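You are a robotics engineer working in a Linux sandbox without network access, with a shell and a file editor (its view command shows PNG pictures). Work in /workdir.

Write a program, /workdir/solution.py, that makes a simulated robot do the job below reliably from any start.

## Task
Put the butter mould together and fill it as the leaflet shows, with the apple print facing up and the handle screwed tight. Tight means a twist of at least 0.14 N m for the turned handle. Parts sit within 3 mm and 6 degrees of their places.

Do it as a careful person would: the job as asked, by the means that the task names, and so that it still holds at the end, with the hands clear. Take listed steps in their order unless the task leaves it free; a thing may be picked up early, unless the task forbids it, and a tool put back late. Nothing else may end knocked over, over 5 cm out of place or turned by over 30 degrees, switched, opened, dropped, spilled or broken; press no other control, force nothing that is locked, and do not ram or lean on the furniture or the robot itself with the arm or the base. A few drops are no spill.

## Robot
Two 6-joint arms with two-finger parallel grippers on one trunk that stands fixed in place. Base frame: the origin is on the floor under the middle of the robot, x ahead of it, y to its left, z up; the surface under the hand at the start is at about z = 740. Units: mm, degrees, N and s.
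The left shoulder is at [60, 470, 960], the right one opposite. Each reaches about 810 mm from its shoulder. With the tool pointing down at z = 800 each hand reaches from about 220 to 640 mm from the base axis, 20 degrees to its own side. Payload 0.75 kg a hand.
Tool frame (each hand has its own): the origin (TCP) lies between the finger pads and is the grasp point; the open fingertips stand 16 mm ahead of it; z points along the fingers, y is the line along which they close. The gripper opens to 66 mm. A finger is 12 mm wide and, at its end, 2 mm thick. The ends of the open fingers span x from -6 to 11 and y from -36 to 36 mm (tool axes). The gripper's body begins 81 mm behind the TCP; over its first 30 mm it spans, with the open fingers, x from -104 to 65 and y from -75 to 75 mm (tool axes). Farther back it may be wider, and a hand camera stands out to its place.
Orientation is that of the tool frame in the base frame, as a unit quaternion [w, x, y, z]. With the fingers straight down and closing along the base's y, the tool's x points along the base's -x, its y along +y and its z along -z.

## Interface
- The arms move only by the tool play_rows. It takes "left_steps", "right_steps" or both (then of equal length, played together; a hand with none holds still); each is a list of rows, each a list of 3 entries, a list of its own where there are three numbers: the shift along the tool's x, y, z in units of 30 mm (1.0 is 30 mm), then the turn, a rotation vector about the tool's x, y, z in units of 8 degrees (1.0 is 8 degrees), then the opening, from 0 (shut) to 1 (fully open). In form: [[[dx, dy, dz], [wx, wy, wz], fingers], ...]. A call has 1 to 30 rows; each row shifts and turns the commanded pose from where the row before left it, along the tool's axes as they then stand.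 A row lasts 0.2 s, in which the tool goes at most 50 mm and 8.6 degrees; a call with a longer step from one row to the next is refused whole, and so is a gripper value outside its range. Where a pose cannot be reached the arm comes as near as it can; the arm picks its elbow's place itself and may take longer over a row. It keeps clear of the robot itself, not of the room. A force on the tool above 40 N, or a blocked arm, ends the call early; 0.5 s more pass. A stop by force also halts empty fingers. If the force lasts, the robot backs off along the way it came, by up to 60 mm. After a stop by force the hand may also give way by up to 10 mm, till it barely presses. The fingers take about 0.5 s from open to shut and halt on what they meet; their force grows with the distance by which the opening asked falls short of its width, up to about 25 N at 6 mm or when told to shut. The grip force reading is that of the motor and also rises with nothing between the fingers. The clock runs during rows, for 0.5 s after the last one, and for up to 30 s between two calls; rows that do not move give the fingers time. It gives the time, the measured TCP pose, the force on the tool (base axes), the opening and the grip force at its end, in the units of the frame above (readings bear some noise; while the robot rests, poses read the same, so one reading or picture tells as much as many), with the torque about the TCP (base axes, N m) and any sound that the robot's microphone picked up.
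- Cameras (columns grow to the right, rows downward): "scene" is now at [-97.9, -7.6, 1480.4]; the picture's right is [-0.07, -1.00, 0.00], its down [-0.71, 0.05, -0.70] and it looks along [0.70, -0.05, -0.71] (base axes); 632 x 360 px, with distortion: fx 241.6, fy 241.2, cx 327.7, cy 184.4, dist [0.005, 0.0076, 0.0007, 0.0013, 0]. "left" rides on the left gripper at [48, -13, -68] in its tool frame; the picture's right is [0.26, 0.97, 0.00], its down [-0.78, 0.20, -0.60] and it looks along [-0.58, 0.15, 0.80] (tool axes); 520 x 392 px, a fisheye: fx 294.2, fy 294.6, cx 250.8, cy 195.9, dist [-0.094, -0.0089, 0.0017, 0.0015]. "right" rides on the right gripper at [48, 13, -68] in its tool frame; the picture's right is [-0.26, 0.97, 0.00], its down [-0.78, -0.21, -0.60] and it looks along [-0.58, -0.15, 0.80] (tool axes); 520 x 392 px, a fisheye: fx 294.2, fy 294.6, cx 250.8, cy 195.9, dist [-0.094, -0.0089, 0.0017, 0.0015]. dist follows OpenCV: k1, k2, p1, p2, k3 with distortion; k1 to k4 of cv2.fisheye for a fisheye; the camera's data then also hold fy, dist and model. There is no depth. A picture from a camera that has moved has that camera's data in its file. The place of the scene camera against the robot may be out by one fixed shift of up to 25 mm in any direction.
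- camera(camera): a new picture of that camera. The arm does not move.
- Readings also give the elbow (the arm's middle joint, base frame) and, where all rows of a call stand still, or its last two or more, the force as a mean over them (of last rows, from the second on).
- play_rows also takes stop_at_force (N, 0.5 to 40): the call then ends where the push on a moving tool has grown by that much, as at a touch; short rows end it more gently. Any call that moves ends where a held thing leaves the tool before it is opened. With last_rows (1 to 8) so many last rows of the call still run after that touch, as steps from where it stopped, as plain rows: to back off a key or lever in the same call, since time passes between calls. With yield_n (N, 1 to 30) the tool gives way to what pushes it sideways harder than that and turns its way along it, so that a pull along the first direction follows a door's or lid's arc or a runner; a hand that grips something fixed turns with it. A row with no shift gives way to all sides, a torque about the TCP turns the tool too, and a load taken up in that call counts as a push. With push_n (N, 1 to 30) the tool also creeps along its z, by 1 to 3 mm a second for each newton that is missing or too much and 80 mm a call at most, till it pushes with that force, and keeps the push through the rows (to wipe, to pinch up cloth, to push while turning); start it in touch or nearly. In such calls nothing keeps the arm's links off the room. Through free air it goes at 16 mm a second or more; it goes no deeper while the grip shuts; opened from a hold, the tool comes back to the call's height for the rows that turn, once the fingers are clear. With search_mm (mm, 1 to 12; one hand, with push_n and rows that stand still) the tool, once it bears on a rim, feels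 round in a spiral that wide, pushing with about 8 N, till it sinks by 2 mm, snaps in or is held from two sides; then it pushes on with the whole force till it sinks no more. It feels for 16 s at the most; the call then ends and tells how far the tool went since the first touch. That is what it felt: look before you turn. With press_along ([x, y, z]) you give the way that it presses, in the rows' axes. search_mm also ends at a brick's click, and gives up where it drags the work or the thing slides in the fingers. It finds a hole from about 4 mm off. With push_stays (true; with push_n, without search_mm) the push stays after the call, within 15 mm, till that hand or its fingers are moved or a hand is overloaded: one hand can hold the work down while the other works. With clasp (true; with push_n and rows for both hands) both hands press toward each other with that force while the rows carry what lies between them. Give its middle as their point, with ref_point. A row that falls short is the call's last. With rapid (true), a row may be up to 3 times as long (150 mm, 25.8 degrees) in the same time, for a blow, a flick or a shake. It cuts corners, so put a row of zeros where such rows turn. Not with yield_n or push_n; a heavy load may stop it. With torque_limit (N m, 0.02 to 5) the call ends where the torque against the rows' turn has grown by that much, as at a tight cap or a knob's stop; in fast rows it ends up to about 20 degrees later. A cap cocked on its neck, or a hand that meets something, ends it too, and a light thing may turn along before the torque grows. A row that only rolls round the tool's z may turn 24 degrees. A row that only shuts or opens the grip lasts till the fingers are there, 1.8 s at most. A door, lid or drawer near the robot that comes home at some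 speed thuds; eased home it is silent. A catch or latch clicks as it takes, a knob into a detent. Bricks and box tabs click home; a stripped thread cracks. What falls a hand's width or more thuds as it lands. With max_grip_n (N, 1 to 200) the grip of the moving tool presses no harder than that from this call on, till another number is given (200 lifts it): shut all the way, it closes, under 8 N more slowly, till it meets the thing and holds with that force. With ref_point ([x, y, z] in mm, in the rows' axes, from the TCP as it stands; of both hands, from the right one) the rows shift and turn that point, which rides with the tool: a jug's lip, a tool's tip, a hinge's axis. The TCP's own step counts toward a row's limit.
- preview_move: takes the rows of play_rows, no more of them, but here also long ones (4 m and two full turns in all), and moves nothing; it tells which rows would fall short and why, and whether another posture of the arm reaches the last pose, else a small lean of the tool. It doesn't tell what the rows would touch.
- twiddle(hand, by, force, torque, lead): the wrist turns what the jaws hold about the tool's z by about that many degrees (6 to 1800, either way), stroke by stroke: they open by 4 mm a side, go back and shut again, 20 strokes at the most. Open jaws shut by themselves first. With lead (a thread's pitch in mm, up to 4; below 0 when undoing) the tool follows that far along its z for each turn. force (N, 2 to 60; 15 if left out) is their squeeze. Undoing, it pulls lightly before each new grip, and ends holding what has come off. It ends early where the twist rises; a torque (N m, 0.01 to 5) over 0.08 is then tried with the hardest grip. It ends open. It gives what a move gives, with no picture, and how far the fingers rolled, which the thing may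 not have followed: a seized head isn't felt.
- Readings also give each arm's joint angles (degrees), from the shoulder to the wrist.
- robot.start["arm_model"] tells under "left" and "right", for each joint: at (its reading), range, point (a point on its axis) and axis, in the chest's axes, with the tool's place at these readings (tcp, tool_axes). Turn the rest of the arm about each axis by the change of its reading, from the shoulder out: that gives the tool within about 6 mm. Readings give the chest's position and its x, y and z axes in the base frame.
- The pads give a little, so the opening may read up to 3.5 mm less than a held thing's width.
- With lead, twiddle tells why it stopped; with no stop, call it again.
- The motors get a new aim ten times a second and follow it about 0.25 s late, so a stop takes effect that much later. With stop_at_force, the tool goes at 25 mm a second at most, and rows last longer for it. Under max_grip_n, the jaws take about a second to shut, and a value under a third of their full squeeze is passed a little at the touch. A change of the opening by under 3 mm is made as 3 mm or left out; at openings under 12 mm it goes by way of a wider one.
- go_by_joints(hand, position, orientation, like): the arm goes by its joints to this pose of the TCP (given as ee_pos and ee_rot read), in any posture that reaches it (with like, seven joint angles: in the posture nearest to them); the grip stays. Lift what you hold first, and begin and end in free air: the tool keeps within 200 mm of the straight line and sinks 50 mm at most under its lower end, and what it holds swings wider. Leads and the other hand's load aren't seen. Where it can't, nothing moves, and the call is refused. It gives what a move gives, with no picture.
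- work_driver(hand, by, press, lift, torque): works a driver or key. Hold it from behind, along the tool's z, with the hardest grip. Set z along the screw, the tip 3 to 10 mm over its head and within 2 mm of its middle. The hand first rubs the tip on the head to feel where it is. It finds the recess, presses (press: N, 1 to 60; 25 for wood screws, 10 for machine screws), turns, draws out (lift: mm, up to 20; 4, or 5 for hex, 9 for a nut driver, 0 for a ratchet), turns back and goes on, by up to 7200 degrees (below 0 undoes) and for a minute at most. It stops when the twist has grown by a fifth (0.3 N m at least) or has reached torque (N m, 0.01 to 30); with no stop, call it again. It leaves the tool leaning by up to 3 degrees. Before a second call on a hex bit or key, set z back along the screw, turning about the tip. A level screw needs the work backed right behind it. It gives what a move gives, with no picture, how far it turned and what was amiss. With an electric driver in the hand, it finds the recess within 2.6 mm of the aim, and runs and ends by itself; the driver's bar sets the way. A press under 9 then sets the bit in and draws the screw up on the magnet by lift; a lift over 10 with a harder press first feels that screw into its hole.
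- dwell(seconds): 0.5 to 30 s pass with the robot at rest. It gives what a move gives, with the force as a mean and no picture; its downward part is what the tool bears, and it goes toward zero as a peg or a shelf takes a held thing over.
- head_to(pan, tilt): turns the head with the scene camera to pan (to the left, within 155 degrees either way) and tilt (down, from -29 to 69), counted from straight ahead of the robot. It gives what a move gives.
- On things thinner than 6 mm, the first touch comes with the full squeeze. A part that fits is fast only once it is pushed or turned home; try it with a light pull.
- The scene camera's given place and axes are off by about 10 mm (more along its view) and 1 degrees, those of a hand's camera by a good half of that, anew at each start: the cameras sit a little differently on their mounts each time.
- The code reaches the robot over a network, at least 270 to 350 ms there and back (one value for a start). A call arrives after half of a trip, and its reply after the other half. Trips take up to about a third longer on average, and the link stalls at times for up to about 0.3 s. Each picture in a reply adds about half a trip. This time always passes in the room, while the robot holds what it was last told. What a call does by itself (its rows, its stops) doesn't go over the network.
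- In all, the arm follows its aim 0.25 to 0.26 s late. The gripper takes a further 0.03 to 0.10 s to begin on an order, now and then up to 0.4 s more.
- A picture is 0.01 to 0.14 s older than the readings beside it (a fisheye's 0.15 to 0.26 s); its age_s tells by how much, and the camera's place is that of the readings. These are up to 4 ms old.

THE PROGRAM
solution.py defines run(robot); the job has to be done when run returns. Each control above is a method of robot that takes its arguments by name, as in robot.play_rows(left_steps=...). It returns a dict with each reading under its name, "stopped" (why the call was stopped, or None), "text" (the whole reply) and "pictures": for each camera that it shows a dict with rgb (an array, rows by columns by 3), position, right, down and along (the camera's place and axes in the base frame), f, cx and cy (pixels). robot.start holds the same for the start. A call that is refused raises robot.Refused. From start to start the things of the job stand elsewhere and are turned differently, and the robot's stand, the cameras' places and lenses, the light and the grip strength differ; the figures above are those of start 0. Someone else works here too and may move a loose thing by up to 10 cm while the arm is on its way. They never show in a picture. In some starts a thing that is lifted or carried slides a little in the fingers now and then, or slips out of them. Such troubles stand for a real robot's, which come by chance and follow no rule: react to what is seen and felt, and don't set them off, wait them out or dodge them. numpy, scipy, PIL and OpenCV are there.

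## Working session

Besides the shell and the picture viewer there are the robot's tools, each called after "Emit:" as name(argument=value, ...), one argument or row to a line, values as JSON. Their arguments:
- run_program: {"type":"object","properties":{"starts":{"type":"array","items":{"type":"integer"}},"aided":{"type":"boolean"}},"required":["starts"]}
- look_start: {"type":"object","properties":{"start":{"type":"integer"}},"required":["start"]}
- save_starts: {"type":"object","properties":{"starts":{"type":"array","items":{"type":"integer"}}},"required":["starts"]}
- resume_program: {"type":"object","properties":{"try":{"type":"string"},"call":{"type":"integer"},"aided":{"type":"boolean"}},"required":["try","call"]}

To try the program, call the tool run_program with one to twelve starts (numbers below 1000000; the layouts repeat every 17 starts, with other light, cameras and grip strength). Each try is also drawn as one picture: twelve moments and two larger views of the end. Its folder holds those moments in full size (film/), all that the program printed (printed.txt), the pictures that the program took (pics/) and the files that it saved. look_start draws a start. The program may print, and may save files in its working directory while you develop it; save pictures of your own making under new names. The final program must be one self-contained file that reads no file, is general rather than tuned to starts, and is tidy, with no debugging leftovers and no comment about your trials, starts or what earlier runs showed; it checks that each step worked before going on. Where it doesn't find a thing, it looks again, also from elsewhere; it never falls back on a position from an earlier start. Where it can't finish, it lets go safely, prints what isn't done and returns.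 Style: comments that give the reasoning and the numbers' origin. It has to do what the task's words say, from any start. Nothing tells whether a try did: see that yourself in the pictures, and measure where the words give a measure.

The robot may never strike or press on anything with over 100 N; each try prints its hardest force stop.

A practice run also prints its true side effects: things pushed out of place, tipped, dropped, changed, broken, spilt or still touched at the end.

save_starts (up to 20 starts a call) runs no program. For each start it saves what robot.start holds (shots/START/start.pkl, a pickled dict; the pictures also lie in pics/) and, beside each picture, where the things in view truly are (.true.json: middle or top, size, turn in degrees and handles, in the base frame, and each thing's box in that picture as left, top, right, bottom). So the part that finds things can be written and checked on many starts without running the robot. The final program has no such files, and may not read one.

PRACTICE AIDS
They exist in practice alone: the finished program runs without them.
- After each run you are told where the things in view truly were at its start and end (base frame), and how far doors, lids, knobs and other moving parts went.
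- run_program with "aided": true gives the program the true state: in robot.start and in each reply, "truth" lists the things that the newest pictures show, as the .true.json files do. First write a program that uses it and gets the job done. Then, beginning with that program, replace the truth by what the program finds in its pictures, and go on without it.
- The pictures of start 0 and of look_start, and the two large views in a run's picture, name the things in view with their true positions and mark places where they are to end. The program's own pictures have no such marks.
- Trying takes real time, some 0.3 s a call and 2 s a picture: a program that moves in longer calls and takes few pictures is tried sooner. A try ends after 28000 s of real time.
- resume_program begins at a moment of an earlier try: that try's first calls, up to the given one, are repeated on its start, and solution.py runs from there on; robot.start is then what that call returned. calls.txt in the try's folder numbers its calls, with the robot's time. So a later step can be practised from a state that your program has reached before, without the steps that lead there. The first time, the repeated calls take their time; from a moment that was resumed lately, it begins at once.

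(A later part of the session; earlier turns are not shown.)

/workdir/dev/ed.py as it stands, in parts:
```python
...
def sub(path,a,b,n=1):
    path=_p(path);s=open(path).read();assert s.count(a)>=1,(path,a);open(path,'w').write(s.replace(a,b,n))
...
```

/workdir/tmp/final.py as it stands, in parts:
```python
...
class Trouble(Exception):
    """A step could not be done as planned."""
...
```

```bash
cd /workdir; sed -n 1401,1800p solution.py
```

```text
    """Grips from all round a fallen part, with which it can be stood on its end, and from there on its foot.
    The butter is held near its middle, since it would swing in so light a grip; a clamp at one of its legs."""
    low, high = SHAPES[kind].boxes[:, 0].min(0), SHAPES[kind].boxes[:, 1].max(0)
    size, grips = high - low, []
    length = np.eye(3)[size.argmax()]
    aside, beyond = {"butter": (12, 10), "clamp": (45, 2.5)}.get(kind, (size.max() / 2 - 20, 2.5))
    for axis, end, angle, way in itertools.product(np.nonzero(size < 58)[0], (1, -1), range(-105, 106, 15), (0, 180)):
        y, z = np.eye(3)[axis], -end * length
        place = pose(np.c_[np.cross(y, z), y, z], (low + high) / 2 - aside * z)
        G = place @ turn(y=angle) @ turn(z=way) @ shift(-3.5, 0, beyond - 16)
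        grips.append(Grip(G, G, size[axis], 0.5, 8, bend=45 * (kind == "butter")))
    return grips


SCREWING_GRIPS = [Grip(G, G, 33.4, 0.0) for way in range(0, 360, 15) for G in [shift(z=29.5) @ turn(z=way) @ DOWN]]
# Grips that carry a part. The base is taken by the ridge between its slots. Sides and clamps are
# taken off their middle, so that the camera has a groove or an end in view and can tell if they slide.
GRIPS = {
    "base": pinches(23.5, 7.5, 0, 58, (0, -20, 20), bend=70),
    "print": pinches(12, 9.5, 0, 57, (0, -20, 20, -35, 35))
    + [g for roll in (-4, 4) for g in pinches(12, 8.5, 0, 57, (0, -20, 20, -35, 35), cost=1.5, roll=roll)],
    "side": pinches(76, 28, 0, 12, (-24, -36, -14), (0, -12, 12)),
    "end": pinches(66, 22, 90, 10, (0, -10)) + pinches(66, 14, 90, 10, (0, -10), (0, -15, 15), 0.5),
    # Met askew in so shallow a grip, a clamp can tip over; it is better brought nearer first.
    "clamp": pinches(37, 10.5, 90, 10, (-16, -31))
    + pinches(37, 10.5, 90, 10, (-16, -31), (-15, 15, -30, 30, -45, 45), 3.5),
    "butter": pinches(44, 18, 0, 54, (0, -12, 12), bend=45) + pinches(44, 13, 0, 54, (0, -22, 22, -32, 32), cost=2.0),
    "press": pinches(16, 11.5, 0, 56.5, (0, -20, 20)) + pinches_round([0], 30, 11, 7.5, 1.5),
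    "handle": knob_grips(np.arange(40, 141, 2.5)) + pinches_lying((42, 0), (0, 0), 0.5),
}
TURNING_GRIPS = {kind: knob_grips([45, 47.5, 50, 52.5]) if kind == "handle" else turning_grips(kind) for kind in GRIPS}
TURNING_GRIPS["side"] += horn_grips()
TURNING_GRIPS["press"] += pinches_tilted()
TURNING_GRIPS["clamp"] += pinches_flat(90, 18.2, (27.3, 0))
# Grips that only have to take a part to another place on the table; there a clamp can be held deep.
MOVING_GRIPS = {
    **GRIPS,
    "clamp": [g for depth in (22, 18, 14)
              for g in pinches(37, depth, 90, 10, (-16, -31, 0, 16), (0, -15, 15, -30, 30, -45, 45), (22 - depth) / 8)],
}
# Holds that are good enough for sliding a thing along the table. The print board can be hooked by a hole.
SLIDING_GRIPS = {
    **GRIPS,
    "base": pinches(23.5, 7.5, 0, 58, (0, -20, 20, -60, 60, -78, 78)) + pinches_round([-39, 39], 33, 7, 7.5, 2.5),
    "print": GRIPS["print"] + pinches_round([-39, 39], 12.8, 0, 0, 1.3),
    "end": GRIPS["end"] + pinches(66, 14, 90, 10, (0, -10), (-25, 25), 0.5),
    "clamp": MOVING_GRIPS["clamp"] + pinches_flat(90, 18.2, (27.3, -25), (27.3, 0), (27.3, 25))
    + pinches_flat(0, 9.6, (7, -47.4), (7, 47.4)),
    "press": GRIPS["press"] + pinches_tilted(),
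    "handle": GRIPS["handle"] + pinches_lying((36.9, 16.7), (22.4, 16.7), 1.0)
    + pinches_lying((36.9, 16.7), (0, 12.8), 1.5),
}
APPROACH = 45.0  # a grip or a seat is come to from this far above


def reach_cost(arm, T, rise=APPROACH, bend=0):
    """The cost of working at and above each tool pose: it rises toward the joints' limits and is infinite at them,
    or where the hand would meet the table. With the elbow under 40 degrees, less than 15 mm of reach is to spare."""
    q, above = arm.joints_for(T), arm.joints_for(shift(z=max(rise, APPROACH)) @ T)
    room = np.minimum(joint_room(q), joint_room(above))
    strain = np.maximum(max(bend, 40) - np.minimum(q, above)[..., 2], 0)
    lowest = (T[..., 2, :3] @ PALM.T).min(-1) + T[..., 2, 3]
    cost = 2 * (1 - np.minimum(room, 1)) ** 2 + (strain / 7) ** 1.5
    return np.where((room > 0.08) & (lowest > TABLE + 5), cost, np.inf)


@contextlib.contextmanager
def supposing(body, T):
    """Plan as though the body, and all that rides on it, stood at T."""
    local = body.local
    body.set_pose(T)
    yield
    body.local = local


def way_up(tool):
    """The direction in which the fingers leave a part: upward, but along the pads, should the part lie tilted."""
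    return unit([0, 0, 1] - tool[2, 1] * tool[:3, 1])


def crowding(world, tool, opening, ignore=()):
    """The cost of the hand's being near things at a tool pose and on the way down to it, or where it was balked."""
    P, need = hand_points(opening)
    P = apply(tool, P)
    room = (clearance(world, np.array([P, P + way_up(tool) * APPROACH / 2]), ignore) - need).min(0)
    balked = sum(norm(tool[:3, 3] - place) < 15 for place in world.balked)
    return np.inf if room.min() < 0 else 0.7 * ramp(room[need > 3].min(), 8, 0) + 2 * balked


def best_transfer(world, body, grips, goals, goal_cost=0.0, rise=APPROACH, sliding=False):
    """The cheapest (cost, arm, grip, goal's number) that takes the body from where it is to one of the goals."""
    start, goals, bend = body.upright(), np.reshape(goals, (-1, 4, 4)), grips[0].bend
    before, after, cost = (np.array([getattr(g, name) for g in grips]) for name in ("before", "after", "cost"))
    costs = np.full((2, len(goals), len(grips)), np.inf, np.float32)
    for arm, table in zip(world.arms, costs):
        here = cost + reach_cost(arm, start @ before, APPROACH, bend)
        able = np.isfinite(here)
        for row, goal, price in zip(table, goals, np.broadcast_to(goal_cost, len(goals))):
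            row[able] = here[able] + reach_cost(arm, goal @ after[able], rise, bend) + price
    # Crowding takes long to work out, so it is added to the cheapest transfers only.
    best, crowd, tries, able = (np.inf, None, None, None), {}, 1500, np.isfinite(costs)
    for a, k, i in np.argwhere(able)[np.argsort(costs[able])]:
        if costs[a, k, i] >= best[0] or not tries:
            break
        if i not in crowd:
            crowd[i] = crowding(world, start @ before[i], grips[i].gape(body))
        if costs[a, k, i] + crowd[i] < best[0]:
            tries -= 1
            with supposing(body, goals[k]):
                there = crowding(world, goals[k] @ after[i], grips[i].width and grips[i].width + 5)
            total, arm = costs[a, k, i] + crowd[i] + there, world.arms[a]
            if total < best[0] and sliding:  # a slide goes straight, so the wrist cannot unwind on the way
                way = between(start @ before[i], goals[k] @ after[i], 10)
                total = total if joint_room(arm.joints_for(way)).min() > 0 else np.inf
            if total < best[0]:
                best = total, arm, grips[i], k
    return best


def onward_cost(arms, grips, starts, goals, rise=APPROACH):
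    """For each of the starts, the cost of the best transfer to one of the goals, by reach alone."""
    before, after, cost = (np.array([getattr(g, name) for g in grips]) for name in ("before", "after", "cost"))
    best = np.full(len(starts), np.inf)
    for arm in arms:
        there = cost + reach_cost(arm, goals[:, None] @ after, rise, grips[0].bend).min(0)
        for i in np.argsort(there)[:min(np.isfinite(there).sum(), 150)]:
            best = np.minimum(best, there[i] + reach_cost(arm, starts @ before[i], APPROACH, grips[0].bend))
    return best


def within_reach(arm, T, back):
    """The joints for pose T, drawn back toward the shoulder by so much (to no nearer than 420 mm), and
    as much more as it takes."""
    inward = (SHOULDER[arm.side] - T[:3, 3]) * [1, 1, 0]
    back = np.clip(norm(inward) - 420, 0, back)
    q = arm.joints_for(np.array([shift(*unit(inward) * d) @ T for d in np.arange(back, back + 200, 8)]))
    return q[np.argmax(joint_room(q) > 0.05)]


def route(arm, goal):
    """Joint corners of the lowest way to the goal's joints on which the hand and its load keep clear."""
    def room(points):
        other_hand = HAND.distance(apply(inv(arm.other.pose()), points))
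        return np.minimum(clearance(arm.world, points, load), other_hand) - need

    P, need = hand_points(max(arm.opening, arm.width))
    load = arm.tool.group()
    for body in load:
        P = np.vstack([P, apply(inv(arm.pose()) @ body.pose(), body.shape.points[::2])])
    need, ends, best = np.pad(need, (0, len(P) - len(need))), (arm.pose(), arm.pose_at(goal)), (-np.inf, None)
    for back, rise in itertools.product((0, 130), (0, 25, 50, 80, 110, 150, 190)):
        lifts = [max(min(U[2, 3] for U in ends) + rise - T[2, 3], 0) for T in ends]
        corners = [within_reach(arm, shift(z=lift) @ T, back) for T, lift in zip(ends, lifts) if lift > 5 or back]
        corners.append(goal)
        legs = zip([arm.q, *corners], corners)
        path = np.vstack([np.linspace(a, b, int(np.abs(b - a).max() / 2) + 2)[1:] for a, b in legs])
        cloud = np.array([apply(arm.pose_at(q), P) for q in path])
        # Each point keeps 18 mm, except that it may come and go from wherever it begins and ends.
        allowed = [room(apply(T, P)) - 3 + 0.25 * norm(cloud - apply(T, P), axis=-1) for T in ends]
        spare = (room(cloud) - np.minimum(np.minimum(*allowed), 18)).min()
        if spare >= 0:
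            return corners
        best = max(best, (spare, corners), key=lambda option: option[0])
    if best[0] < -10:
        raise Trouble(f"no clear way for the {arm.side} arm")
    return best[1]


def viewpoint(arm, point, distance, swing=0):
    """Joints that put a point in the free upper half of the camera's picture, the hand swung by about so much."""
    azimuth = heading(point - SHOULDER[arm.side]) + swing
    direction = unit(np.array([-0.38, -0.008 * arm.camera.local[1, 3], 0.92]))
    options = np.array(list(itertools.product(range(-90, 91, 15), range(-20, 31, 10), range(0, 151, 30))))
    T = np.array([shift(*point) @ turn(z=azimuth + a) @ turn(y=-10 - b) @ DOWN
                  @ shift(*-arm.camera.local[:3, 3] - (distance + c) * direction) for a, b, c in options])
    cost = reach_cost(arm, T) + ((options / [40, 25, 60]) ** 2).sum(1) + ramp(arm.joints_for(T)[:, 2], 125, 150) * 3
    for i in np.argsort(cost)[:np.isfinite(cost).sum()]:
        if clearance(arm.world, apply(T[i], hand_points(arm.width)[0])).min() > 35:
            return arm.joints_for(T[i])
    raise Trouble(f"the {arm.side} hand finds no place to look from")


# ----------------------------------------------------------- seeing the table

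def hand_pose(x, y, z, azimuth=0.0, lean=0.0):
    return shift(x, y, z) @ turn(z=azimuth) @ turn(y=-lean) @ DOWN


# Views (x, y, z, azimuth, lean) that cover the left half of the table from different sides.
SURVEY = np.array([(330, 380, 980, 0, 0), (290, 130, 980, 0, 0), (330, 200, 960, -50, 10), (490, 160, 970, 0, 0),
                   (480, 330, 960, -70, 0), (530, 400, 970, -10, 0), (400, 200, 970, 70, 0)])
PARKED = (260, 640, 1000, 40, 0)

# The leaflet's steps. Each kind's seats on the base: their places along it and their height; how far above
# its seat a part first meets others; and about how far above it the fingers let go. They do not fit between
# the walls and the butter or the pressing board, and an end held further down would lever the sides over.
# The handle's seat is where its thread begins.
Fit = collections.namedtuple("Fit", "places height entry drop")
FITS = {
    "print": Fit([0], 24, 9, 0),
    "side": Fit([0], 14.3, 22, 0),
    "end": Fit([-56.9, 56.9], 24.7, 66, 16),
    "clamp": Fit([-74.35, 74.35], 66.5, 24, 0),
    "butter": Fit([0], 36, 54, 30),
    "press": Fit([0], 80, 10.5, 8),
    "handle": Fit([0], 100, 10.5, 0),
}
SHUT_IN_BY = {"print": "side", "side": "clamp", "end": "clamp", "butter": "press", "press": "handle"}
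RIM = 90.5  # height of the walls


class Bench:
    """Both arms, and what they know of the table. One arm works at a time; the other one is parked."""

    def __init__(self, robot):
        self.robot, self.world = robot, World()
        self.arms = [Arm(self.world, robot, side) for side in ("left", "right")]
        self.mould = guises("base", 1)[0]  # what to look for when the base is lost
        self.homes = {}  # for each kind of thing, its pose when it was first touched

    @property
    def base(self):
        return self.bodies("base")[0]

    def bodies(self, kind):
        return [b for b in self.world.bodies if b.kind == kind]

    def fitted(self, kind):
        return [b for b in self.bodies(kind) if b.parent in self.bodies("base")]

    def home(self, rack):
        """Where a rack stood before it was touched. Found anew, it may be known the other way round."""
        home = self.homes.get(rack.kind, rack.pose())
        return home if home[:3, 0] @ rack.pose()[:3, 0] > 0 else home @ turn(z=180)

    def missing(self):
        return [kind for kind, count in COUNTS.items() if len(self.bodies(kind)) < count]

    def seats(self, kind):
        """The poses that a kind of part may take, in the base's axes: for each place both ways round."""
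        fit, sides = FITS[kind], sorted(self.fitted("side"), key=lambda b: b.local[1, 3])
        if kind == "side":
            return np.array([turn(z=a) @ shift(y=-35.8, z=fit.height) for a in (0, 0, 180, 180)])
        seats = [shift(x, 0, fit.height) for x in fit.places]
        if kind == "handle":
            seats = [b.local @ shift(z=fit.height - FITS["press"].height) for b in self.fitted("press")] or seats
        elif len(sides) == 2 and kind != "print":
            # The sides have a millimetre of play, and their grooves and notches with them.
            near, far = (b.local @ shift(z=0 if b.lean else 70) for b in sides)
            pairs = [(apply(near, (x, 0, 0)), apply(far, (-x, 0, 0))) for x in fit.places]
            seats = [shift(*(a + b)[:2] / 2, fit.height) @ turn(z=(heading(b - a) - 90) * (len(pairs) > 1))
                     for a, b in pairs]
        return np.array([seat @ turn(z=a) for seat in seats for a in (0, 180)])

    def seat_of(self, body):
        """The number of the place that the body is seated in, or None. The fits themselves bound it sideways."""
        slack = {"side": [5, 5, 2.8, 12, 5, 6], "handle": [5, 5, 7, 8, 8, 360]}.get(body.kind, [5, 5, 2.8, 5, 5, 6])
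        for k, seat in enumerate(self.seats(body.kind) if body.parent is self.base else ()):
            off = unstep(inv(seat) @ body.local)
            off[2] = max(off[2], -off[2] - 6)  # nothing can lie under its seat; that is the picture's error
            if (off * np.where(np.arange(6) == 2, 1, np.sign(off)) < slack).all():
                return k // 2

    def open_seats(self, kind):
        filled = [self.seat_of(body) for body in self.bodies(kind)]
        return [k for k in range(2 * COUNTS[kind]) if k // 2 not in filled]

    def nearest_arm(self, point):
        return self.arms[int(point[1] < 0)]

    def mirrored(self, arm, x, y, z, azimuth, lean):
        """The joints for a pose given for the left arm."""
        k = np.sign(SHOULDER[arm.side][1])
        return within_reach(arm, hand_pose(x, k * y, z, k * azimuth, lean), 0)

    def park(self, arm):
        if not arm.parked:
            arm.travel(self.mirrored(arm, *PARKED))
            arm.parked = True

    def go(self, arm, q):
        self.park(arm.other)
        arm.parked = False
        arm.travel(q)

    def leans(self, body):
        """The leans that a body may have; a clamp keeps the sides upright."""
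        holder = getattr(body.parent, "kind", None)
        return (0,) if holder == "base" and (body.kind != "side" or self.fitted("clamp")) else LEANS.get(holder, (0,))

    def locate(self, picture, body, plays=(0, 3, 10), enough=0.75):
        """Matches a body, allowing for a lean, for a nudge to it or to what it stands in, and for an arm that
        reads worse than usual. Returns how well it fitted."""
        def suppose(guess):
            play, lean = guess
            picture.arm.tool.loosen(min(play, 3) * np.array([1, 1, 1, 0.15, 0.15, 0.15]))
            body.root().loosen(play * ON_TABLE * [1, 1, 1, 1, 1, 0.7], axes=pose(None, body.root().middle()))
            if body.parent:
                body.loosen(min(play, 2) * np.array([0.5, 0.5, 0.3, 1.5, 1.5, 0.5]))
            elif body.kind == "handle":  # lying, it can tip by 11 degrees from its knob onto its foot
                body.loosen([0, 0, 0, 0, min(2 * play, 7), 0], axes=body.pose() @ shift(-16.7, 0, 22.4))
            if len(leans) > 1:
                loose = np.array([0.1, 0.2, 0, 0.7, 0, 0.1] if body.kind == "side" else [0.2, 0.1, 0, 0, 0.7, 0.1])
                body.loosen(loose * (1 if lean == body.lean or body.parent.kind == "base" else 3))
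            body.set_lean(lean)

        leans = self.leans(body)
        guesses = {(play, lean): 0.05 * (k + (lean != body.lean)) for k, play in enumerate(plays) for lean in leans}
        share = self.world.follow(picture, body, suppose, guesses, enough)
        # The fit may have undone the guess.
        body.lean = max(leans, key=lambda lean: (body.pose() @ inv(body.tilt(lean)))[2, 2])
        return share

    def observe(self, picture, skip=()):
        """Corrects all that a picture shows. Returns how well each body fitted (None: not in view)."""
        near = [b for b in self.world.bodies if b not in skip and (b.kind == "base" or len(self.leans(b)) > 1)]
        # Slid along its length, the base still shows its long edges in their places, but fits under 0.68.
        seen = {b: self.locate(picture, b, enough=0.68) if b.kind == "base" else self.locate(picture, b, [0], 0.85)
                for b in near if self.world.in_view(picture, b)}
        return {**seen, **self.world.observe(picture, [*skip, *seen])}

    def look(self, arm):
        picture = arm.picture()
        return picture, self.observe(picture)

    def views_of(self, arm, point, distances):
        """Looks at a point from straight ahead, from the left and from the right."""
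        for distance, swing in zip(distances, (0, 60, -60)):
            self.go(arm, viewpoint(arm, point, distance, swing))
            yield self.look(arm)

    def scene_picture(self):
        for arm in self.arms:
            self.park(arm)
        data = self.robot.camera(camera="scene")["pictures"]["scene"]
        if self.world.scene_camera is None:
            U, _, V = np.linalg.svd(np.c_[data["right"], data["down"], data["along"]])
            stated = pose(U @ V, data["position"])
            self.world.scene_camera = Frame(self.world, None, stated, [15, 15, 18, 0.8, 0.8, 0.8])
        picture = Picture(data, white_balance(data["rgb"]))
        self.world.mask_robot(picture)
        return picture

    def calibrate(self):
        """Each hand camera learns its place from its fingers' outlines, and each arm its offsets from the base,
        which is large and easy to find. Returns the pictures of the base."""
        self.arms[0].call("head_to", pan=0, tilt=48)
        hints = [T[0][:3, 3] for T in proposals(self.world, [self.scene_picture()], self.mould, True, 3)]
        # Failing those, the hand looks at the table's middle, its left and its right.
        hints += [np.array([x, y, TABLE]) for x, y in ((450, 0), (400, 220), (400, -220))]
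        pictures = []
        for arm in self.arms:
            self.go(arm, self.mirrored(arm, *SURVEY[0]))
            for width in (30, 66):
                arm.set_opening(width)
                picture, fingers = arm.picture(mask=False), Fingers(arm.width)
                self.world.match(picture, arm.tool, lambda T: Sighting(picture, fingers, T))
            while not self.bodies("base"):
                if not hints:
                    raise Trouble("the base is not to be found")
                self.go(arm, viewpoint(arm, hints[0], 340))
                find(self.world, [arm.picture()], self.mould, hints.pop(0))
            pictures += [picture for picture, _ in self.views_of(arm, self.base.middle(), (340, 260, 260))]
        return pictures

    def take_stock(self, looks, pictures=(), near=None):
        """Forgets the things that the looks did not show in their places, and searches the pictures for what lacks."""
        world, tally, lacking = self.world, collections.Counter(), self.missing()
        pictures = [*pictures, *(picture for picture, _ in looks)]
        for _, seen in looks:
            for body, share in seen.items():
                if share is not None and (near is None or norm(body.middle() - near) < 200):
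                    # In the mould wood shows poorly on wood, so there one sighting outweighs several misses.
                    # A side shows well; a poor fit may be that of one which has toppled outward.
                    worth = 3 * ramp(share, 0.55, 0.75) if body.kind == "side" else 3
                    tally[body] += -1 if not share else worth if body in self.fitted(body.kind) else 1
        for body in sorted(world.bodies, key=lambda b: b.parent is not None):
            members = body.group()[1:] or [body] if "rack" in body.kind else body.group()
            # A part in the mould may be hidden by those that come after it, or by one that fell on it.
            shut_in = any(tally[b] > 0 for b in self.fitted(SHUT_IN_BY.get(body.kind)))
            hidden = body in self.fitted(body.kind) and (lacking or shut_in)
            if body in world.bodies and not hidden and sum(tally[b] for b in members) < (-1 if body.parent else 0):
                self.forget(body.root() if "rack" in body.root().kind else body)  # a rack is found best with its boards
        with world.reviewing():
            map_table(world, pictures)
            for kind in COUNTS:
                while len(self.bodies(kind)) < COUNTS[kind] and self.search(kind, pictures, near):
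                    pass
            if not self.bodies("slate"):
                find(world, pictures, guises("slate", 1)[0], near)
            map_table(world, pictures)

    def forget(self, body):
        if body.kind == "base":
            self.mould = [(b.kind, inv(body.pose()) @ b.pose()) for b in body.group()]
        elif body.kind in FITS:
            self.world.lost[body.kind] = body.pose()
        self.world.bodies = [b for b in self.world.bodies if not b.rides_on(body)]

    def search(self, kind, pictures, near):
```

```bash
cd /workdir; sed -n 1801,2125p solution.py
```

```text
        """Looks for a part in its rack, on the table and in the mould. Returns whether it was found."""
        world = self.world
        if kind == "base" or not self.bodies("base"):
            return kind == "base" and find(world, pictures, self.mould, near)
        rack, slots = RACK_SLOTS.get(kind, (None, ()))
        due = all(not self.open_seats(earlier) for earlier in list(FITS)[:list(FITS).index(kind)])
        groups = guises(kind, 0 if self.bodies(rack) else COUNTS[kind] - len(self.bodies(kind)))
        seats = self.seats(kind)[self.open_seats(kind)[::2]] if due and world.handled[kind] else ()
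        found = (any(find_in(world, pictures, kind, holder, T, lean)
                     for holder in self.bodies(rack) for lean in LEANS[rack] for T in slots)
                 or any(find(world, pictures, group, near) for group in groups)
                 or any(find_in(world, pictures, kind, self.base, T) for T in seats))
        body = world.bodies[-1]
        if found and body.parent is None and body.kind in world.lost:  # it may have fallen into its seat
            body.attach(self.base)
            if self.seat_of(body) is None:
                body.attach(None)
        return found

    def survey(self, pictures=()):
        """Looks over the whole table, and again from shifted places as long as something lacks."""
        for offset in ((0, 0, 0, 0, 0), (-40, 50, -30, 25, 10), (30, -40, -40, -25, 15)):
            looks = []
            for arm in sorted(self.arms, key=lambda arm: arm.parked):
                for view in SURVEY + offset:
                    self.go(arm, self.mirrored(arm, *view))
                    looks.append(self.look(arm))
            scene = self.scene_picture()
            for base in self.bodies("base"):
                self.world.see(scene, base)
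            self.take_stock(looks, [scene, *pictures])
            if not self.missing():
                return
            pictures = []
        raise Trouble("not to be found: " + ", ".join(self.missing()))


# ---------------------------------------------------------------- single acts

class Hands(Bench):
    """Picking up, setting down, sliding, fitting and screwing.
    Each act raises Trouble unless it is seen or felt to work."""

    def confirm(self, arm, body):
        """Takes a picture, which has to show the body about where it is expected."""
        picture = arm.picture()
        share = self.locate(picture, body)
        self.observe(picture, [body])
        if not share:
            raise Trouble(f"the {body.kind} is not where it was")

    def check_hold(self, arm):
        """Measures how the part sits in the fingers, between which it may have slid or swung."""
        def suppose(slid):
            arm.held.local = shift(slid or 0) @ arm.held.local
            sigma = [0.7, 0.1, 0.7, 0.2, 0.9, 0.2] if slid is None else [2.5, 0.1, 6, 0.2, 4, 0.2]
            arm.held.loosen(sigma, axes=arm.pose())

        def doubt():
            # A part slides out of the fingers; only a push takes it deeper, and by a few millimetres.
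            return max(-(arm.held.local @ inv(was))[2, 3] - 3, 0) / 50

        was = arm.held.local
        if arm.width < arm.grip.width - 5:
            raise Trouble(f"the {arm.held.kind} has slipped out")
        # Few edges tell a board's place along its length, so each stretch of it is searched by itself.
        picture, guesses = arm.picture(), {None: 0, **{slid: 0.03 + abs(slid) / 600 for slid in range(-12, 13, 4)}}
        share = self.world.follow(picture, arm.held, suppose, guesses, 0.93, doubt)
        if not share:
            raise Trouble(f"the {arm.held.kind} is not seen in the hand")
        return picture

    def reach_for(self, arm, body, grip):
        """Brings the open fingers down round a part, steering by the hand's camera."""
        def above(height):
            T = body.upright() @ grip.before
            return shift(*height * way_up(T)) @ T

        def miss():
            return (arm.pose() - above(0))[:3, 3]

        top = apply(body.pose(), body.shape.points)[:, 2].max() - apply(above(0), (3.5, 0, 16))[2]
        arm.opening = grip.gape(body)
        self.go(arm, arm.joints_for(above(max(APPROACH, top + 15))))
        if body.kind == "handle" and body.parent is None:
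            body.loosen([3, 3, 0, 0, 0, 3], axes=pose(None, body.middle()))  # it rolls
        self.confirm(arm, body)
        hover, landed = top + 9, np.clip(grip.depth - 3, 5, 12)
        for _ in range(4):
            if reach_cost(arm, above(0)) > 5:
                raise Trouble(f"the {body.kind} has moved out of reach")
            arm.opening = grip.gape(body)
            arm.settle(above(hover))
            self.confirm(arm, body)
            if norm((arm.pose() - above(hover))[:2, 3]) > 4.5 or arm.opening < grip.gape(body):
                continue  # it has moved or tipped
            arm.line(above(0), 3)
            # A hand that stays high may have landed on the part, and correcting would only press on it.
            # If the next picture shows the part in its place again, it is the arm that lags.
            if miss()[2] < landed and norm(miss() * [1, 1, 0.5]) > 1.5:
                arm.settle(above(0), 1.5, 3)
            if miss()[2] < 3.5 and norm(miss()) < 6:
                return
            landed = 12
        self.world.balked.append(above(0)[:3, 3])
        raise Trouble(f"the fingers do not get down to the {body.kind}")

    def ease_shut(self, arm, body, grip):
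        """Narrows the fingers step by step, so that they turn a board square and upright without flinging it."""
        for width in np.arange(grip.width + 1, arm.opening - 3, 4)[::-1]:
            with contextlib.suppress(Trouble):  # as the board turns off a finger, the robot may take it for dropped
                arm.set_opening(width)
        body.set_lean(0)

    def shut_on(self, arm, body, grip):
        self.homes.setdefault(body.root().kind, body.root().pose())
        if grip.skew or body.lean:
            self.ease_shut(arm, body, grip)
        arm.set_opening(0, max_grip_n=5.5 if body.kind == "butter" else 200)  # butter dents from 7 N on
        if not -4 < arm.width - grip.width < 3:
            raise Trouble(f"the {body.kind} is not square between the fingers")

    def pick(self, arm, body, grip):
        self.reach_for(arm, body, grip)
        self.shut_on(arm, body, grip)
        # The pads square the part up and centre it; along them it stays where it was. Its rack turns with it.
        support, was = body.root(), body.pose()
        body.attach(arm.tool)
        body.local = step(unstep(body.local @ grip.before) * [1, 0, 1, 0, 1, 0]) @ inv(grip.after)
        body.loosen(np.array([1.0, 0.5, 1.0, 1.0, 1.5, 1.0]) * (2 if grip.skew else 1), [1, 0, 1, 0, 1, 0], arm.pose())
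        arm.held, arm.grip = body, grip
        self.world.handled[body.kind] += 1
        if support is not body:
            support.set_pose(was @ turn(z=0.9 * grip.skew) @ inv(was) @ support.pose())
            support.loosen((1.5 + abs(grip.skew) / 4) * ON_TABLE)
        height = max(FITS[body.kind].entry + 8, 30) if support is self.base and support is not body else 30
        arm.settle(shift(z=height) @ arm.pose(), 3.0, 4)  # the base's weight alone pulls the arm down by 25 mm
        self.check_hold(arm)

    def withdraw(self, arm):
        """Opens the fingers a little and takes them straight up."""
        held, arm.held = arm.width, None
        if arm.opening < held + 5:
            arm.set_opening(held + 11)
            if arm.width < arm.opening - 4:
                # The fingers press on walls from within and would lift them: they go up barely open.
                arm.set_opening(held + 1.5)
        arm.rise(APPROACH)

    def set_down(self, arm, goal):
        """Stands the held part on the table."""
        def above(height):
            return shift(z=height) @ goal @ inv(body.local)

        body = arm.held
        self.go(arm, arm.joints_for(above(25)))
        with contextlib.suppress(Trouble):  # seen or not, it has to be put down
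            self.check_hold(arm)
        arm.settle(above(8), 2.0)
        arm.line(above(-3), 2)
        if body.pose()[2, 3] > goal[2, 3] + 2:
            arm.line(above(-7), 2)
        body.attach(None)
        body.set_pose(shift(*(body.pose() - goal)[:2, 3]) @ goal)
        body.loosen(2.5 * ON_TABLE, [1, 1, 0, 0, 0, 1], pose(None, body.middle()))
        self.withdraw(arm)
        self.confirm(arm, body)

    def carry(self, arm, body, grip, goal):
        self.pick(arm, body, grip)
        self.set_down(arm, goal)

    def slide(self, arm, body, grip, goal):
        """Slides a thing, and the rack that it may stand in, along the table."""
        self.reach_for(arm, body, grip)
        if grip.width:
            self.shut_on(arm, body, grip)
        # Shut fingers are sent down by the print board's thickness: that presses them on it, but not on the table.
        start, end = (shift(z=0 if grip.width else -12) @ T for T in (arm.pose(), goal @ grip.after))
        arm.line(start)
        arm.line(end, 3, start)
        root = body.root()
        root.set_pose(goal @ inv(body.pose()) @ root.pose())
        root.loosen(4 * ON_TABLE, axes=pose(None, root.middle()))
        if "rack" in root.kind:  # the board may have slipped along its slot and left the rack behind
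            body.attach(None)
            root.loosen([9, 0, 0, 0, 0, 0])
            body.attach(root)
        self.withdraw(arm)
        self.confirm(arm, body)

    def check_mould(self, arm):
        """Measures the held part and the mould under it in one picture."""
        def shares():
            seen = self.observe(picture, [arm.held])
            return {body: seen[body] > 0 for body in self.base.group() if seen.get(body) is not None}

        picture = self.check_hold(arm)
        found = shares()
        if 2 * sum(found.values()) < len(found):
            any(self.locate(picture, body) for body in found)
            found = shares()
            if 3 * sum(found.values()) < len(found):
                raise Trouble("the mould is not as it was")

    def shaken(self):
        """After a push the mould may have slid a little, and its parts within their play."""
        self.base.loosen(0.7 * ON_TABLE)
        for part in self.base.group()[1:]:
            part.loosen([0.3, 0.3, 0.05, 0.3, 0.1, 0.1])

    def lower_into(self, arm, seat):
        """Lowers the held part into its seat (a function that gives its pose), or as near as the fingers can go."""
        def above(height, aside=0.0):
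            return shift(z=height) @ seat() @ shift(aside) @ inv(body.local)

        def miss():
            return unstep(inv(seat()) @ body.pose())

        body, entry, aside = arm.held, FITS[arm.held.kind].entry, 0.0
        self.go(arm, arm.joints_for(above(entry + 25)))
        for next_aside in (0, 1.2, -1.2, 0):
            self.check_mould(arm)
            for height, within in [(entry + 11, 1.2)] + [(entry + 5, 0.9)] * 3:
                arm.settle(above(height, aside), within)
                self.check_mould(arm)
                if within < 1 and (np.abs(miss() - [aside, 0, height, 0, 0, 0]) < [1.5, 1.5, 3.5, 3, 2, 2]).all():
                    break
            tips = apply(inv(self.base.pose()) @ above(0), np.array(Fingers(arm.width).corners)[:, 0])[..., 2].min()
            drop = max(RIM + 2.5 - tips, 0) if body.kind in ("butter", "press") else FITS[body.kind].drop
            # An end that just misses the grooves spreads the sides; swayed along them, it lets them fall back onto it.
            sways = [0, 1.3, -1.3] if body.kind == "end" else []
            # The shake leaves the hand within 3 mm of its command, at full stretch 6; more means the part is on a rim.
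            lag = 4.5 + 3 * arm.stretch(arm.q)
            while height > drop and miss()[2] < height + lag:
                height = max(height - (9 if sways or height > entry else 12), drop - 1)
                sway = sways.pop(0) if sways else aside * (height > entry - 10 or body.kind == "side")
                arm.line(above(height, sway), 2)
                if body.kind == "end" and miss()[2] > entry + 0.5:
                    break  # pressed on a side's top, it would swing in the fingers and lever the side out of its slot
            if 2.5 < miss()[2] - drop < lag - 1:
                arm.line(above(2 * drop - 1 - miss()[2]), 2)
            if miss()[2] > 4.5 and body.kind in ("print", "side"):
                arm.feel_in(8, 4)  # only the base is firm enough to be felt over
            self.shaken()
            self.check_mould(arm)
            # The walls leave the butter 3 mm of play each way, so they do not centre it.
            for _ in range(4 * (body.kind == "butter")):
                if miss()[2] < entry - 3 and norm(miss()[:2]) > 0.9:
                    arm.settle(above(drop), 0.9, 3)
                    self.check_mould(arm)
            if miss()[2] < drop + 3.8 and (np.abs(miss()[:2]) < 5).all():
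                return
            # A side that has tipped came down with one end on the slot's rim: it has to go toward the other.
            aside = aside + 1.8 * np.sign(miss()[4]) if body.kind == "side" and abs(miss()[4]) > 1.5 else next_aside
            arm.rise(max(entry + 15 - miss()[2], 10))
        raise Trouble(f"the {body.kind} does not go in")

    def fit(self, arm, number):
        """Puts the held part into the seat of that number."""
        def seat():
            return self.base.pose() @ self.seats(body.kind)[number]

        body = arm.held
        self.lower_into(arm, seat)
        # Let go, the part settles somewhere between where it was held and its seat.
        resting = seat() @ step(unstep(inv(seat()) @ body.pose()) * [0.5, 0.5, 0, 0, 0, 0.5])
        body.attach(self.base)
        body.set_pose(resting)
        body.loosen(np.zeros(6), 0)
        self.withdraw(arm)
        picture = arm.picture()
        self.observe(picture, [body])
        sigma, plays = np.array([0.7, 0.7, 1, 0.8, 0.8, 0.7]), {1.2: 0, 4: 0.08, 9: 0.16}
        share = self.world.follow(picture, body, lambda play: body.loosen(play * sigma), plays, 0.75)
        if not share or self.seat_of(body) is None:
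            raise Trouble(f"the {body.kind} is not seen in its seat")
        # It lies on its seat, which is known better than a picture from above can tell.
        body.set_pose(seat() @ step(unstep(inv(seat()) @ body.pose()) * [1, 1, 0.3, 0.3, 0.3, 1]))
        body.loosen([0, 0, 0.2, 0.2, 0.2, 0], [1, 1, 0.3, 0.3, 0.3, 1])

    def straighten(self, side):
        """Stands a leaning side upright by narrowing the fingers round its top."""
        _, arm, grip, _ = best_transfer(self.world, side, pinches(76, 20, 0, 12, (0, -20, 20)), side.upright())
        if not arm:
            raise Trouble("a leaning side is out of reach")
        self.reach_for(arm, side, grip)
        self.ease_shut(arm, side, grip)
        self.shaken()
        self.withdraw(arm)
        self.look(arm)

    def screw(self, handle):
        """Turns the handle on by one stroke of the wrist. Returns whether it is tight.

        The thread takes three turns. The twist reads up to 0.1 N m of friction, so 0.3 leaves a margin over the
        0.14 asked for. A weak grip slips before that; a twist that stays over 0.24 then still holds 0.14.
        """
        def cost(arm, grip):
            T = handle.pose() @ grip.before
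            return reach_cost(arm, T @ turn(z=150)) + abs(arm.joints_for(T)[5] + 150) / 10 + 0.5 * arm.parked

        arm, grip = min(itertools.product(self.arms, SCREWING_GRIPS), key=lambda option: cost(*option))
        self.reach_for(arm, handle, grip)
        self.shut_on(arm, handle, grip)
        tight, start = False, arm.q[5]
        while not tight and arm.q[5] < 145 and arm.roll(160 - arm.q[5], 8, torque_limit=0.1):
            twists = []
            while len(twists) < 8 and max(twists, default=0) < 0.3 and arm.q[5] < 168:
                arm.roll(2, 1)
                twists.append(arm.twist())
            tight = len(twists) > 1 and np.mean(twists[-2:]) > 0.24
        # The thread's pitch is 1.5 mm.
        handle.local = handle.local @ shift(z=-1.5 * (arm.q[5] - start) / 360)
        handle.loosen([0.5, 0.5, 0.5, 0.5, 0.5, 0])
        self.shaken()
        self.withdraw(arm)
        self.confirm(arm, handle)
        return tight


# ------------------------------------------------------------------- the job

EASY = 3.2  # a transfer that costs less than this is made at once
```

```bash
cd /workdir; sed -n 2126,2400p solution.py
```

```text
class Job(Hands):
    """Decides what to do next from what is on the table now, so that it can go on after any mishap."""

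    def __init__(self, robot):
        super().__init__(robot)
        self.site, self.tight, self.strokes, self.rightings = None, False, 0, 0

    def sparing_rack(self, body, grips):
        """The grips that leave the rack in which a board stands within 22 degrees of how it stood at first."""
        rack = body.root()
        turned = unstep(inv(self.home(rack)) @ rack.pose())[5]
        return [g for g in grips if "rack" not in rack.kind or not g.skew or abs(turned + g.skew) < 22]

    def off_site(self, body, poses):
        """The poses at which a body leaves room round the mould, where it stands or is to stand."""
        with supposing(self.base, self.base.pose() if self.site is None else self.site):
            return poses[gaps(body, poses, [self.base]) > 60]

    def spots(self, body, worth):
        """Free places on the table for a body, and what each costs; worth(poses) is the cost of going on from there."""
        level = np.array([flat(x, y, yaw) for x in range(260, 580, 30) for y in range(-450, 451, 30)
                          for yaw in range(0, 360, 30)])
        found = []
        for poses in (level @ T for T in stances(body)):
            poses = self.off_site(body, poses[norm(poses[:, :3] - body.pose()[:3], axis=1) @ [40, 40, 40, 1] > 35])
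            room = gaps(body, poses, self.world.bodies, self.world.free)
            poses, room = poses[room > 30], room[room > 30]
            cost = worth(poses) + norm(poses[:, :3, 3] - body.middle(), axis=1) / 300
            cost += (poses[:, 2, 2] < 0.97) * ramp(room, 150, 30)  # to turn it upright, the hand comes in low
            best = np.argsort(cost)[:300]
            found.append((poses[best], cost[best]))
        return [np.concatenate(column) for column in zip(*found)]

    def slides(self, root):
        """Poses to which a thing can be slid without meeting others. A rack has to end within 50 mm and
        30 degrees of its home; 40 and 24 leave room for errors."""
        start, rack = root.pose(), "rack" in root.kind
        origin = self.home(root) if rack else start
        middle = apply(origin, root.shape.middle)
        poses = np.array([shift(*middle) @ turn(z=way) @ shift(far) @ turn(z=spin - way) @ shift(*-middle) @ origin
                          for far in ((10, 25, 40) if rack else (25, 50, 80, 120)) for way in range(0, 360, 30)
                          for spin in ((0, -12, 12, -24, 24) if rack else (0, -20, 20, -40, 40))])
        if self.site is not None and root is not self.base and not rack:
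            poses = self.off_site(root, poses)
        ways = np.array([between(start, T, 4) for T in poses]).reshape(-1, 4, 4)
        room = gaps(root, np.vstack([[start], ways]), self.world.bodies, self.world.free)
        return poses[room[1:].reshape(-1, 4).min(1) >= np.clip(room[0], CELL - 1, 10)]

    def bring_nearer(self, body, grips, goals, rise, direct):
        """Carries or slides a part to where it is easier to take, if that beats the direct cost.
        Returns whether it did."""
        def worth(poses):
            # Where it is still out of reach, nearer is better.
            far = np.min([norm(poses[:, :3, 3] - shoulder, axis=1) for shoulder in SHOULDER.values()], 0)
            onward = onward_cost(self.arms, grips, poses, goals, rise)
            if (poses[:, 2, 2] < 0.97).any():
                upright = np.array([flat(400, y, yaw) for y in (-250, 250) for yaw in range(0, 360, 60)])
                righting = 3 + onward_cost(self.arms, TURNING_GRIPS[body.kind], poses, upright)
                onward = np.where(poses[:, 2, 2] > 0.97, onward, righting)
            return 1 + np.minimum(onward, 15 + np.maximum(far - 500, 0) / 8)

        def gainful(poses):
            # A move that gains nothing in reach is a last resort, for a part that is hemmed in or in the way.
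            cost, stuck = worth(poses), direct == np.inf and now <= 16 and self.world.handled[body.kind] < 6
            return cost + np.where(cost < min(direct, now - 0.7), 0, 3 if stuck else np.inf)

        root, options = body.root(), []
        if "rack" in root.kind:  # the slide may use up the turn that the rack is allowed
            grips = [g for g in grips if not g.skew]
        now = worth(body.upright()[None])[0]
        if root is body or root is self.base:
            spots, cost = self.spots(body, gainful)
            holds = MOVING_GRIPS[body.kind] + (TURNING_GRIPS[body.kind] if body.tumbled() else [])
            options.append((best_transfer(self.world, body, holds, spots, cost), self.carry, body, spots))
        if root is body or "rack" in root.kind:
            slides = self.slides(root) @ inv(root.pose())
            cost = gainful(slides @ body.upright()) + (2 if root is body and root is not self.base else 0)
            for member in root.group()[root is not body:]:
                poses = slides @ member.upright()
                transfer = best_transfer(self.world, member, SLIDING_GRIPS[member.kind], poses, cost, sliding=True)
                options.append((transfer, self.slide, member, poses))
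        (cost, arm, grip, k), act, member, poses = min(options, key=lambda option: option[0][0])
        if cost >= 1.3 * direct:
            return False
        act(arm, member, grip, poses[k])
        return True

    def prepare_site(self):
        """Gets the base to where both arms work well on it, with room round it. Returns whether anything was to do."""
        base = self.base
        if self.site is not None:
            there = norm((base.pose() - self.site)[:3, 3]) < 12 and abs(base.pose()[:3, 0] @ self.site[:3, 0]) > 0.99
            if there and gaps(base, base.pose()[None], self.world.bodies)[0] > 8:
                return False
        sites = np.array([base.pose()] + [flat(x, y, yaw) for x in range(300, 400, 20) for y in range(-60, 61, 20)
                                          for yaw in range(0, 180, 15)])
        cost = 1.5 * (np.arange(len(sites)) > 0)
        for kind, fit in FITS.items():
            grips = [g for g in (SCREWING_GRIPS if kind == "handle" else GRIPS[kind]) if g.cost < 1]
            after, price = np.array([g.after for g in grips]), np.array([g.cost for g in grips])
            arms = {self.nearest_arm(b.middle()) for b in self.bodies(kind)}
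            for arm, seat in itertools.product(arms, self.seats(kind)[::2]):
                reach = reach_cost(arm, sites[:, None] @ seat @ after, fit.entry + 25)
                cost += (price + reach).min(1) / (2 * len(arms))
        # The print board goes on first; the other parts have to be picked up beside the standing walls.
        movable = [b for b in self.world.bodies if b.kind in FITS and b.parent is None]
        near = np.array([gaps(base, sites, [b]) < (12 if b.kind == "print" else 35) for b in movable])
        fixed = gaps(base, sites, [b for b in self.world.bodies if b not in movable], self.world.free) < 10
        fixed[0] = False
        k = np.argmin(cost + 1.5 * near.sum(0) + 1000 * fixed)
        self.site = sites[k]
        for body in itertools.compress(movable, near[:, k]):
            grips = SCREWING_GRIPS if body.kind == "handle" else GRIPS[body.kind]
            if self.bring_nearer(body, grips, self.site @ self.seats(body.kind), FITS[body.kind].entry + 25, np.inf):
                return True
            raise Trouble(f"the {body.kind} cannot be cleared away")
        if k == 0:
            return False
        goals = np.array([self.site, self.site @ turn(z=180)])
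        cost, arm, grip, k = best_transfer(self.world, base, GRIPS["base"], goals)
        if cost > 4 and self.bring_nearer(base, GRIPS["base"], goals, APPROACH, cost):
            return True
        if not arm:
            raise Trouble("the base is out of reach")
        self.carry(arm, base, grip, goals[k])
        return True

    def deliver(self, kind):
        """Fits one more part of a kind, or does what has to come first."""
        fit, numbers = FITS[kind], self.open_seats(kind)
        grips, rise = SCREWING_GRIPS if kind == "handle" else GRIPS[kind], fit.entry + 25 - fit.drop
        goals = self.base.pose() @ self.seats(kind)[numbers] @ shift(z=fit.drop)
        plans = [(best_transfer(self.world, b, self.sparing_rack(b, grips), goals, 0, rise), b)
                 for b in self.bodies(kind) if self.seat_of(b) is None]
        # The harder board comes first, while the other one can still serve to slide their rack by.
        for (cost, arm, grip, k), body in sorted(plans, key=lambda plan: -plan[0][0]):
            if cost > EASY and self.bring_nearer(body, grips, goals, rise, cost):
                return
            if arm:
                self.pick(arm, body, grip)
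                return self.fit(arm, numbers[k])
        for _, body in plans:  # something else may have been taken for it
            self.forget(body)
        self.survey()
        raise Trouble(f"the {kind} is out of reach")

    def right_side(self, side):
        """Stands a leaning side upright. An end that has missed its groove pushes the other side over each
        time; so at the third time in a row, the end that is farthest off is taken out again."""
        self.rightings += 1
        if self.rightings < 3 or not self.fitted("end"):
            return self.straighten(side)
        self.rightings, seats = 0, self.base.pose() @ self.seats("end")
        end = max(self.fitted("end"), key=lambda b: min(norm(unstep(inv(seat) @ b.pose())) for seat in seats))
        if not self.bring_nearer(end, GRIPS["end"], seats, APPROACH, np.inf):
            raise Trouble("an end that has missed its groove cannot be taken out")

    def advance(self):
        """Does the next thing that is to be done. Returns False when nothing is left."""
        if len(self.base.group()) == 1 and self.prepare_site():
            return True
        self.site = None
        leaning_sides = [b for b in self.fitted("side") if b.lean]
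        due = [kind for kind in FITS if self.open_seats(kind)]
        if leaning_sides and not self.fitted("clamp"):
            self.right_side(leaning_sides[0])
        elif due:
            self.tight, self.strokes, self.rightings = False, 0, 0
            self.deliver(due[0])
        elif not self.tight:
            self.strokes += 1
            if self.strokes > 8:
                raise Trouble("the handle does not get tight")
            self.tight = self.screw(self.bodies("handle")[0])
        else:
            return not self.inspect()
        return True

    def inspect(self):
        """Looks the finished mould over from three sides. Returns whether all parts are in their seats."""
        arm = min(self.arms, key=lambda arm: arm.parked)
        self.take_stock(list(self.views_of(arm, self.base.middle() + [0, 0, 50], (230, 230, 230))))
        if self.missing():
            raise Trouble("gone from the mould: " + ", ".join(self.missing()))
        return not any(self.open_seats(kind) for kind in FITS)

    def free_hand(self):
        """Stands what the working hand still holds on a free spot, or lets go of what it is on."""
        arm = min(self.arms, key=lambda arm: arm.parked)
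        body = arm.held
        if body and arm.width > arm.grip.width - 5:
            grip = inv(body.local)
            spots, cost = self.spots(body, lambda poses: reach_cost(arm, poses @ grip, APPROACH, arm.grip.bend))
            cost += [3 * crowding(self.world, goal @ grip, arm.width + 11, [body]) for goal in spots]
            if np.isfinite(cost).any():
                arm.rise(np.clip(TABLE + 125 - body.pose()[2, 3], 0, 90))
                return self.set_down(arm, spots[cost.argmin()])
        if body:
            self.forget(body)
        self.withdraw(arm)

    def recover(self):
        """After a mishap: frees the hand, then looks where things are now."""
        arm = min(self.arms, key=lambda arm: arm.parked)
        place, held = np.r_[arm.pose()[:2, 3], TABLE + 20], arm.held
        place[2] += 50 * any(norm((b.middle() - place)[:2]) < 90 for b in self.fitted("side"))
        self.free_hand()
        arm.opening = 66.0
        looks = list(self.views_of(arm, place, (300, 260, 260)))
        if held and held not in self.world.bodies:
            # A fallen part is looked for first, lest what it covers be taken for gone.
            with self.world.reviewing():
                found = self.search(held.kind, [picture for picture, _ in looks], place)
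            point, distance = (self.world.bodies[-1].middle(), 230) if found else (place, 380)
            looks = list(self.views_of(arm, point, [distance] * 3))
        self.take_stock(looks, near=place)
        if self.missing():
            self.survey()

    def work(self):
        """Does the job, going on after mishaps; a dozen of them, or a part that cannot be found, end it."""
        self.survey(self.calibrate())
        mishaps, upset = 0, False
        for _ in range(70):
            try:
                if upset:
                    self.recover()
                upset = False
                if not self.advance():
                    return
            except (Trouble, self.robot.Refused) as trouble:
                mishaps, upset = mishaps + 1, True
                if mishaps == 12 or str(trouble).startswith("not to be found"):
                    raise
        raise Trouble("too many steps")

    def undone(self):
        if not self.bodies("base"):
            return ["all of it"]
        lacking = [f"the {kind} is not in place" for kind in FITS if self.open_seats(kind)]
        return lacking if self.tight else lacking + ["the handle is not tight"]


def run(robot):
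    job = Job(robot)
    try:
        job.work()
        print("The mould is put together and filled, and its handle is tight.")
    except (Trouble, robot.Refused) as trouble:
        print(f"Stopped: {trouble}. Not done: {'; '.join(job.undone())}.")
        with contextlib.suppress(Trouble, robot.Refused):
            job.free_hand()
    for arm in job.arms:
        with contextlib.suppress(Trouble, robot.Refused):
            job.park(arm)
```

```bash
cd /workdir; cp -r src tmp/src_bak9; cp solution.py tmp/solution_053.py; sed -n '/def work/,$p' src/i_steps.py; cat dev/ed.py
```

```text
    def work(self):
        """Does the job, going on after mishaps; a dozen of them, or a part that cannot be found, end it."""
        self.survey(self.calibrate())
        mishaps, upset = 0, False
        for _ in range(70):
            try:
                if upset:
                    self.recover()
                upset = False
                checkpoint(self)
                if not self.advance():
                    return
            except (Trouble, self.robot.Refused) as trouble:
                note("TROUBLE", trouble)
                mishaps, upset = mishaps + 1, True
                if mishaps == 12 or str(trouble).startswith("not to be found"):
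                    raise
        raise Trouble("too many steps")

    def undone(self):
        if not self.bodies("base"):
            return ["all of it"]
        lacking = [f"the {kind} is not in place" for kind in FITS if self.open_seats(kind)]
        return lacking if self.tight else lacking + ["the handle is not tight"]


def run(robot):
    job = Job(robot)
    try:
        job.work()
        print("The mould is put together and filled, and its handle is tight.")
    except (Trouble, robot.Refused) as trouble:
        print(f"Stopped: {trouble}. Not done: {'; '.join(job.undone())}.")
        with contextlib.suppress(Trouble, robot.Refused):
            job.free_hand()
    for arm in job.arms:
        with contextlib.suppress(Trouble, robot.Refused):
            job.park(arm)
import os
def _p(path): return '/workdir/'+path if os.path.exists('/workdir/'+path) else f'/workdir/src/{path}.py'
def sub(path,a,b,n=1):
    path=_p(path);s=open(path).read();assert s.count(a)>=1,(path,a);open(path,'w').write(s.replace(a,b,n))
def between(path,a,b,new):
    "replace from the start of a up to the start of b"
    path=_p(path);s=open(path).read();i=s.index(a);j=s.index(b,i) if b else len(s);open(path,'w').write(s[:i]+new+s[j:])
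```

```bash
cd /workdir/dev; python - <<'E'
from ed import sub
sub('i_steps','''                    raise
        raise Trouble("too many steps")''','''                    raise
                print(f"Mishap: {trouble}. Looking again.")
        raise Trouble("too many steps")''')
sub('i_steps','''    except (Trouble, robot.Refused) as trouble:
        print(f"Stopped''','''    except Exception as trouble:  # whatever ends the work, the hand has to let go safely
        print(f"Stopped''')
E
python final.py; cd ..; diff tmp/solution_053.py solution.py
```

```text
unused def run
2383 lines; longest 120 over 130: 0
2360a2361
>                 print(f"Mishap: {trouble}. Looking again.")
2375c2376
<     except (Trouble, robot.Refused) as trouble:
---
>     except Exception as trouble:  # whatever ends the work, the hand has to let go safely
```

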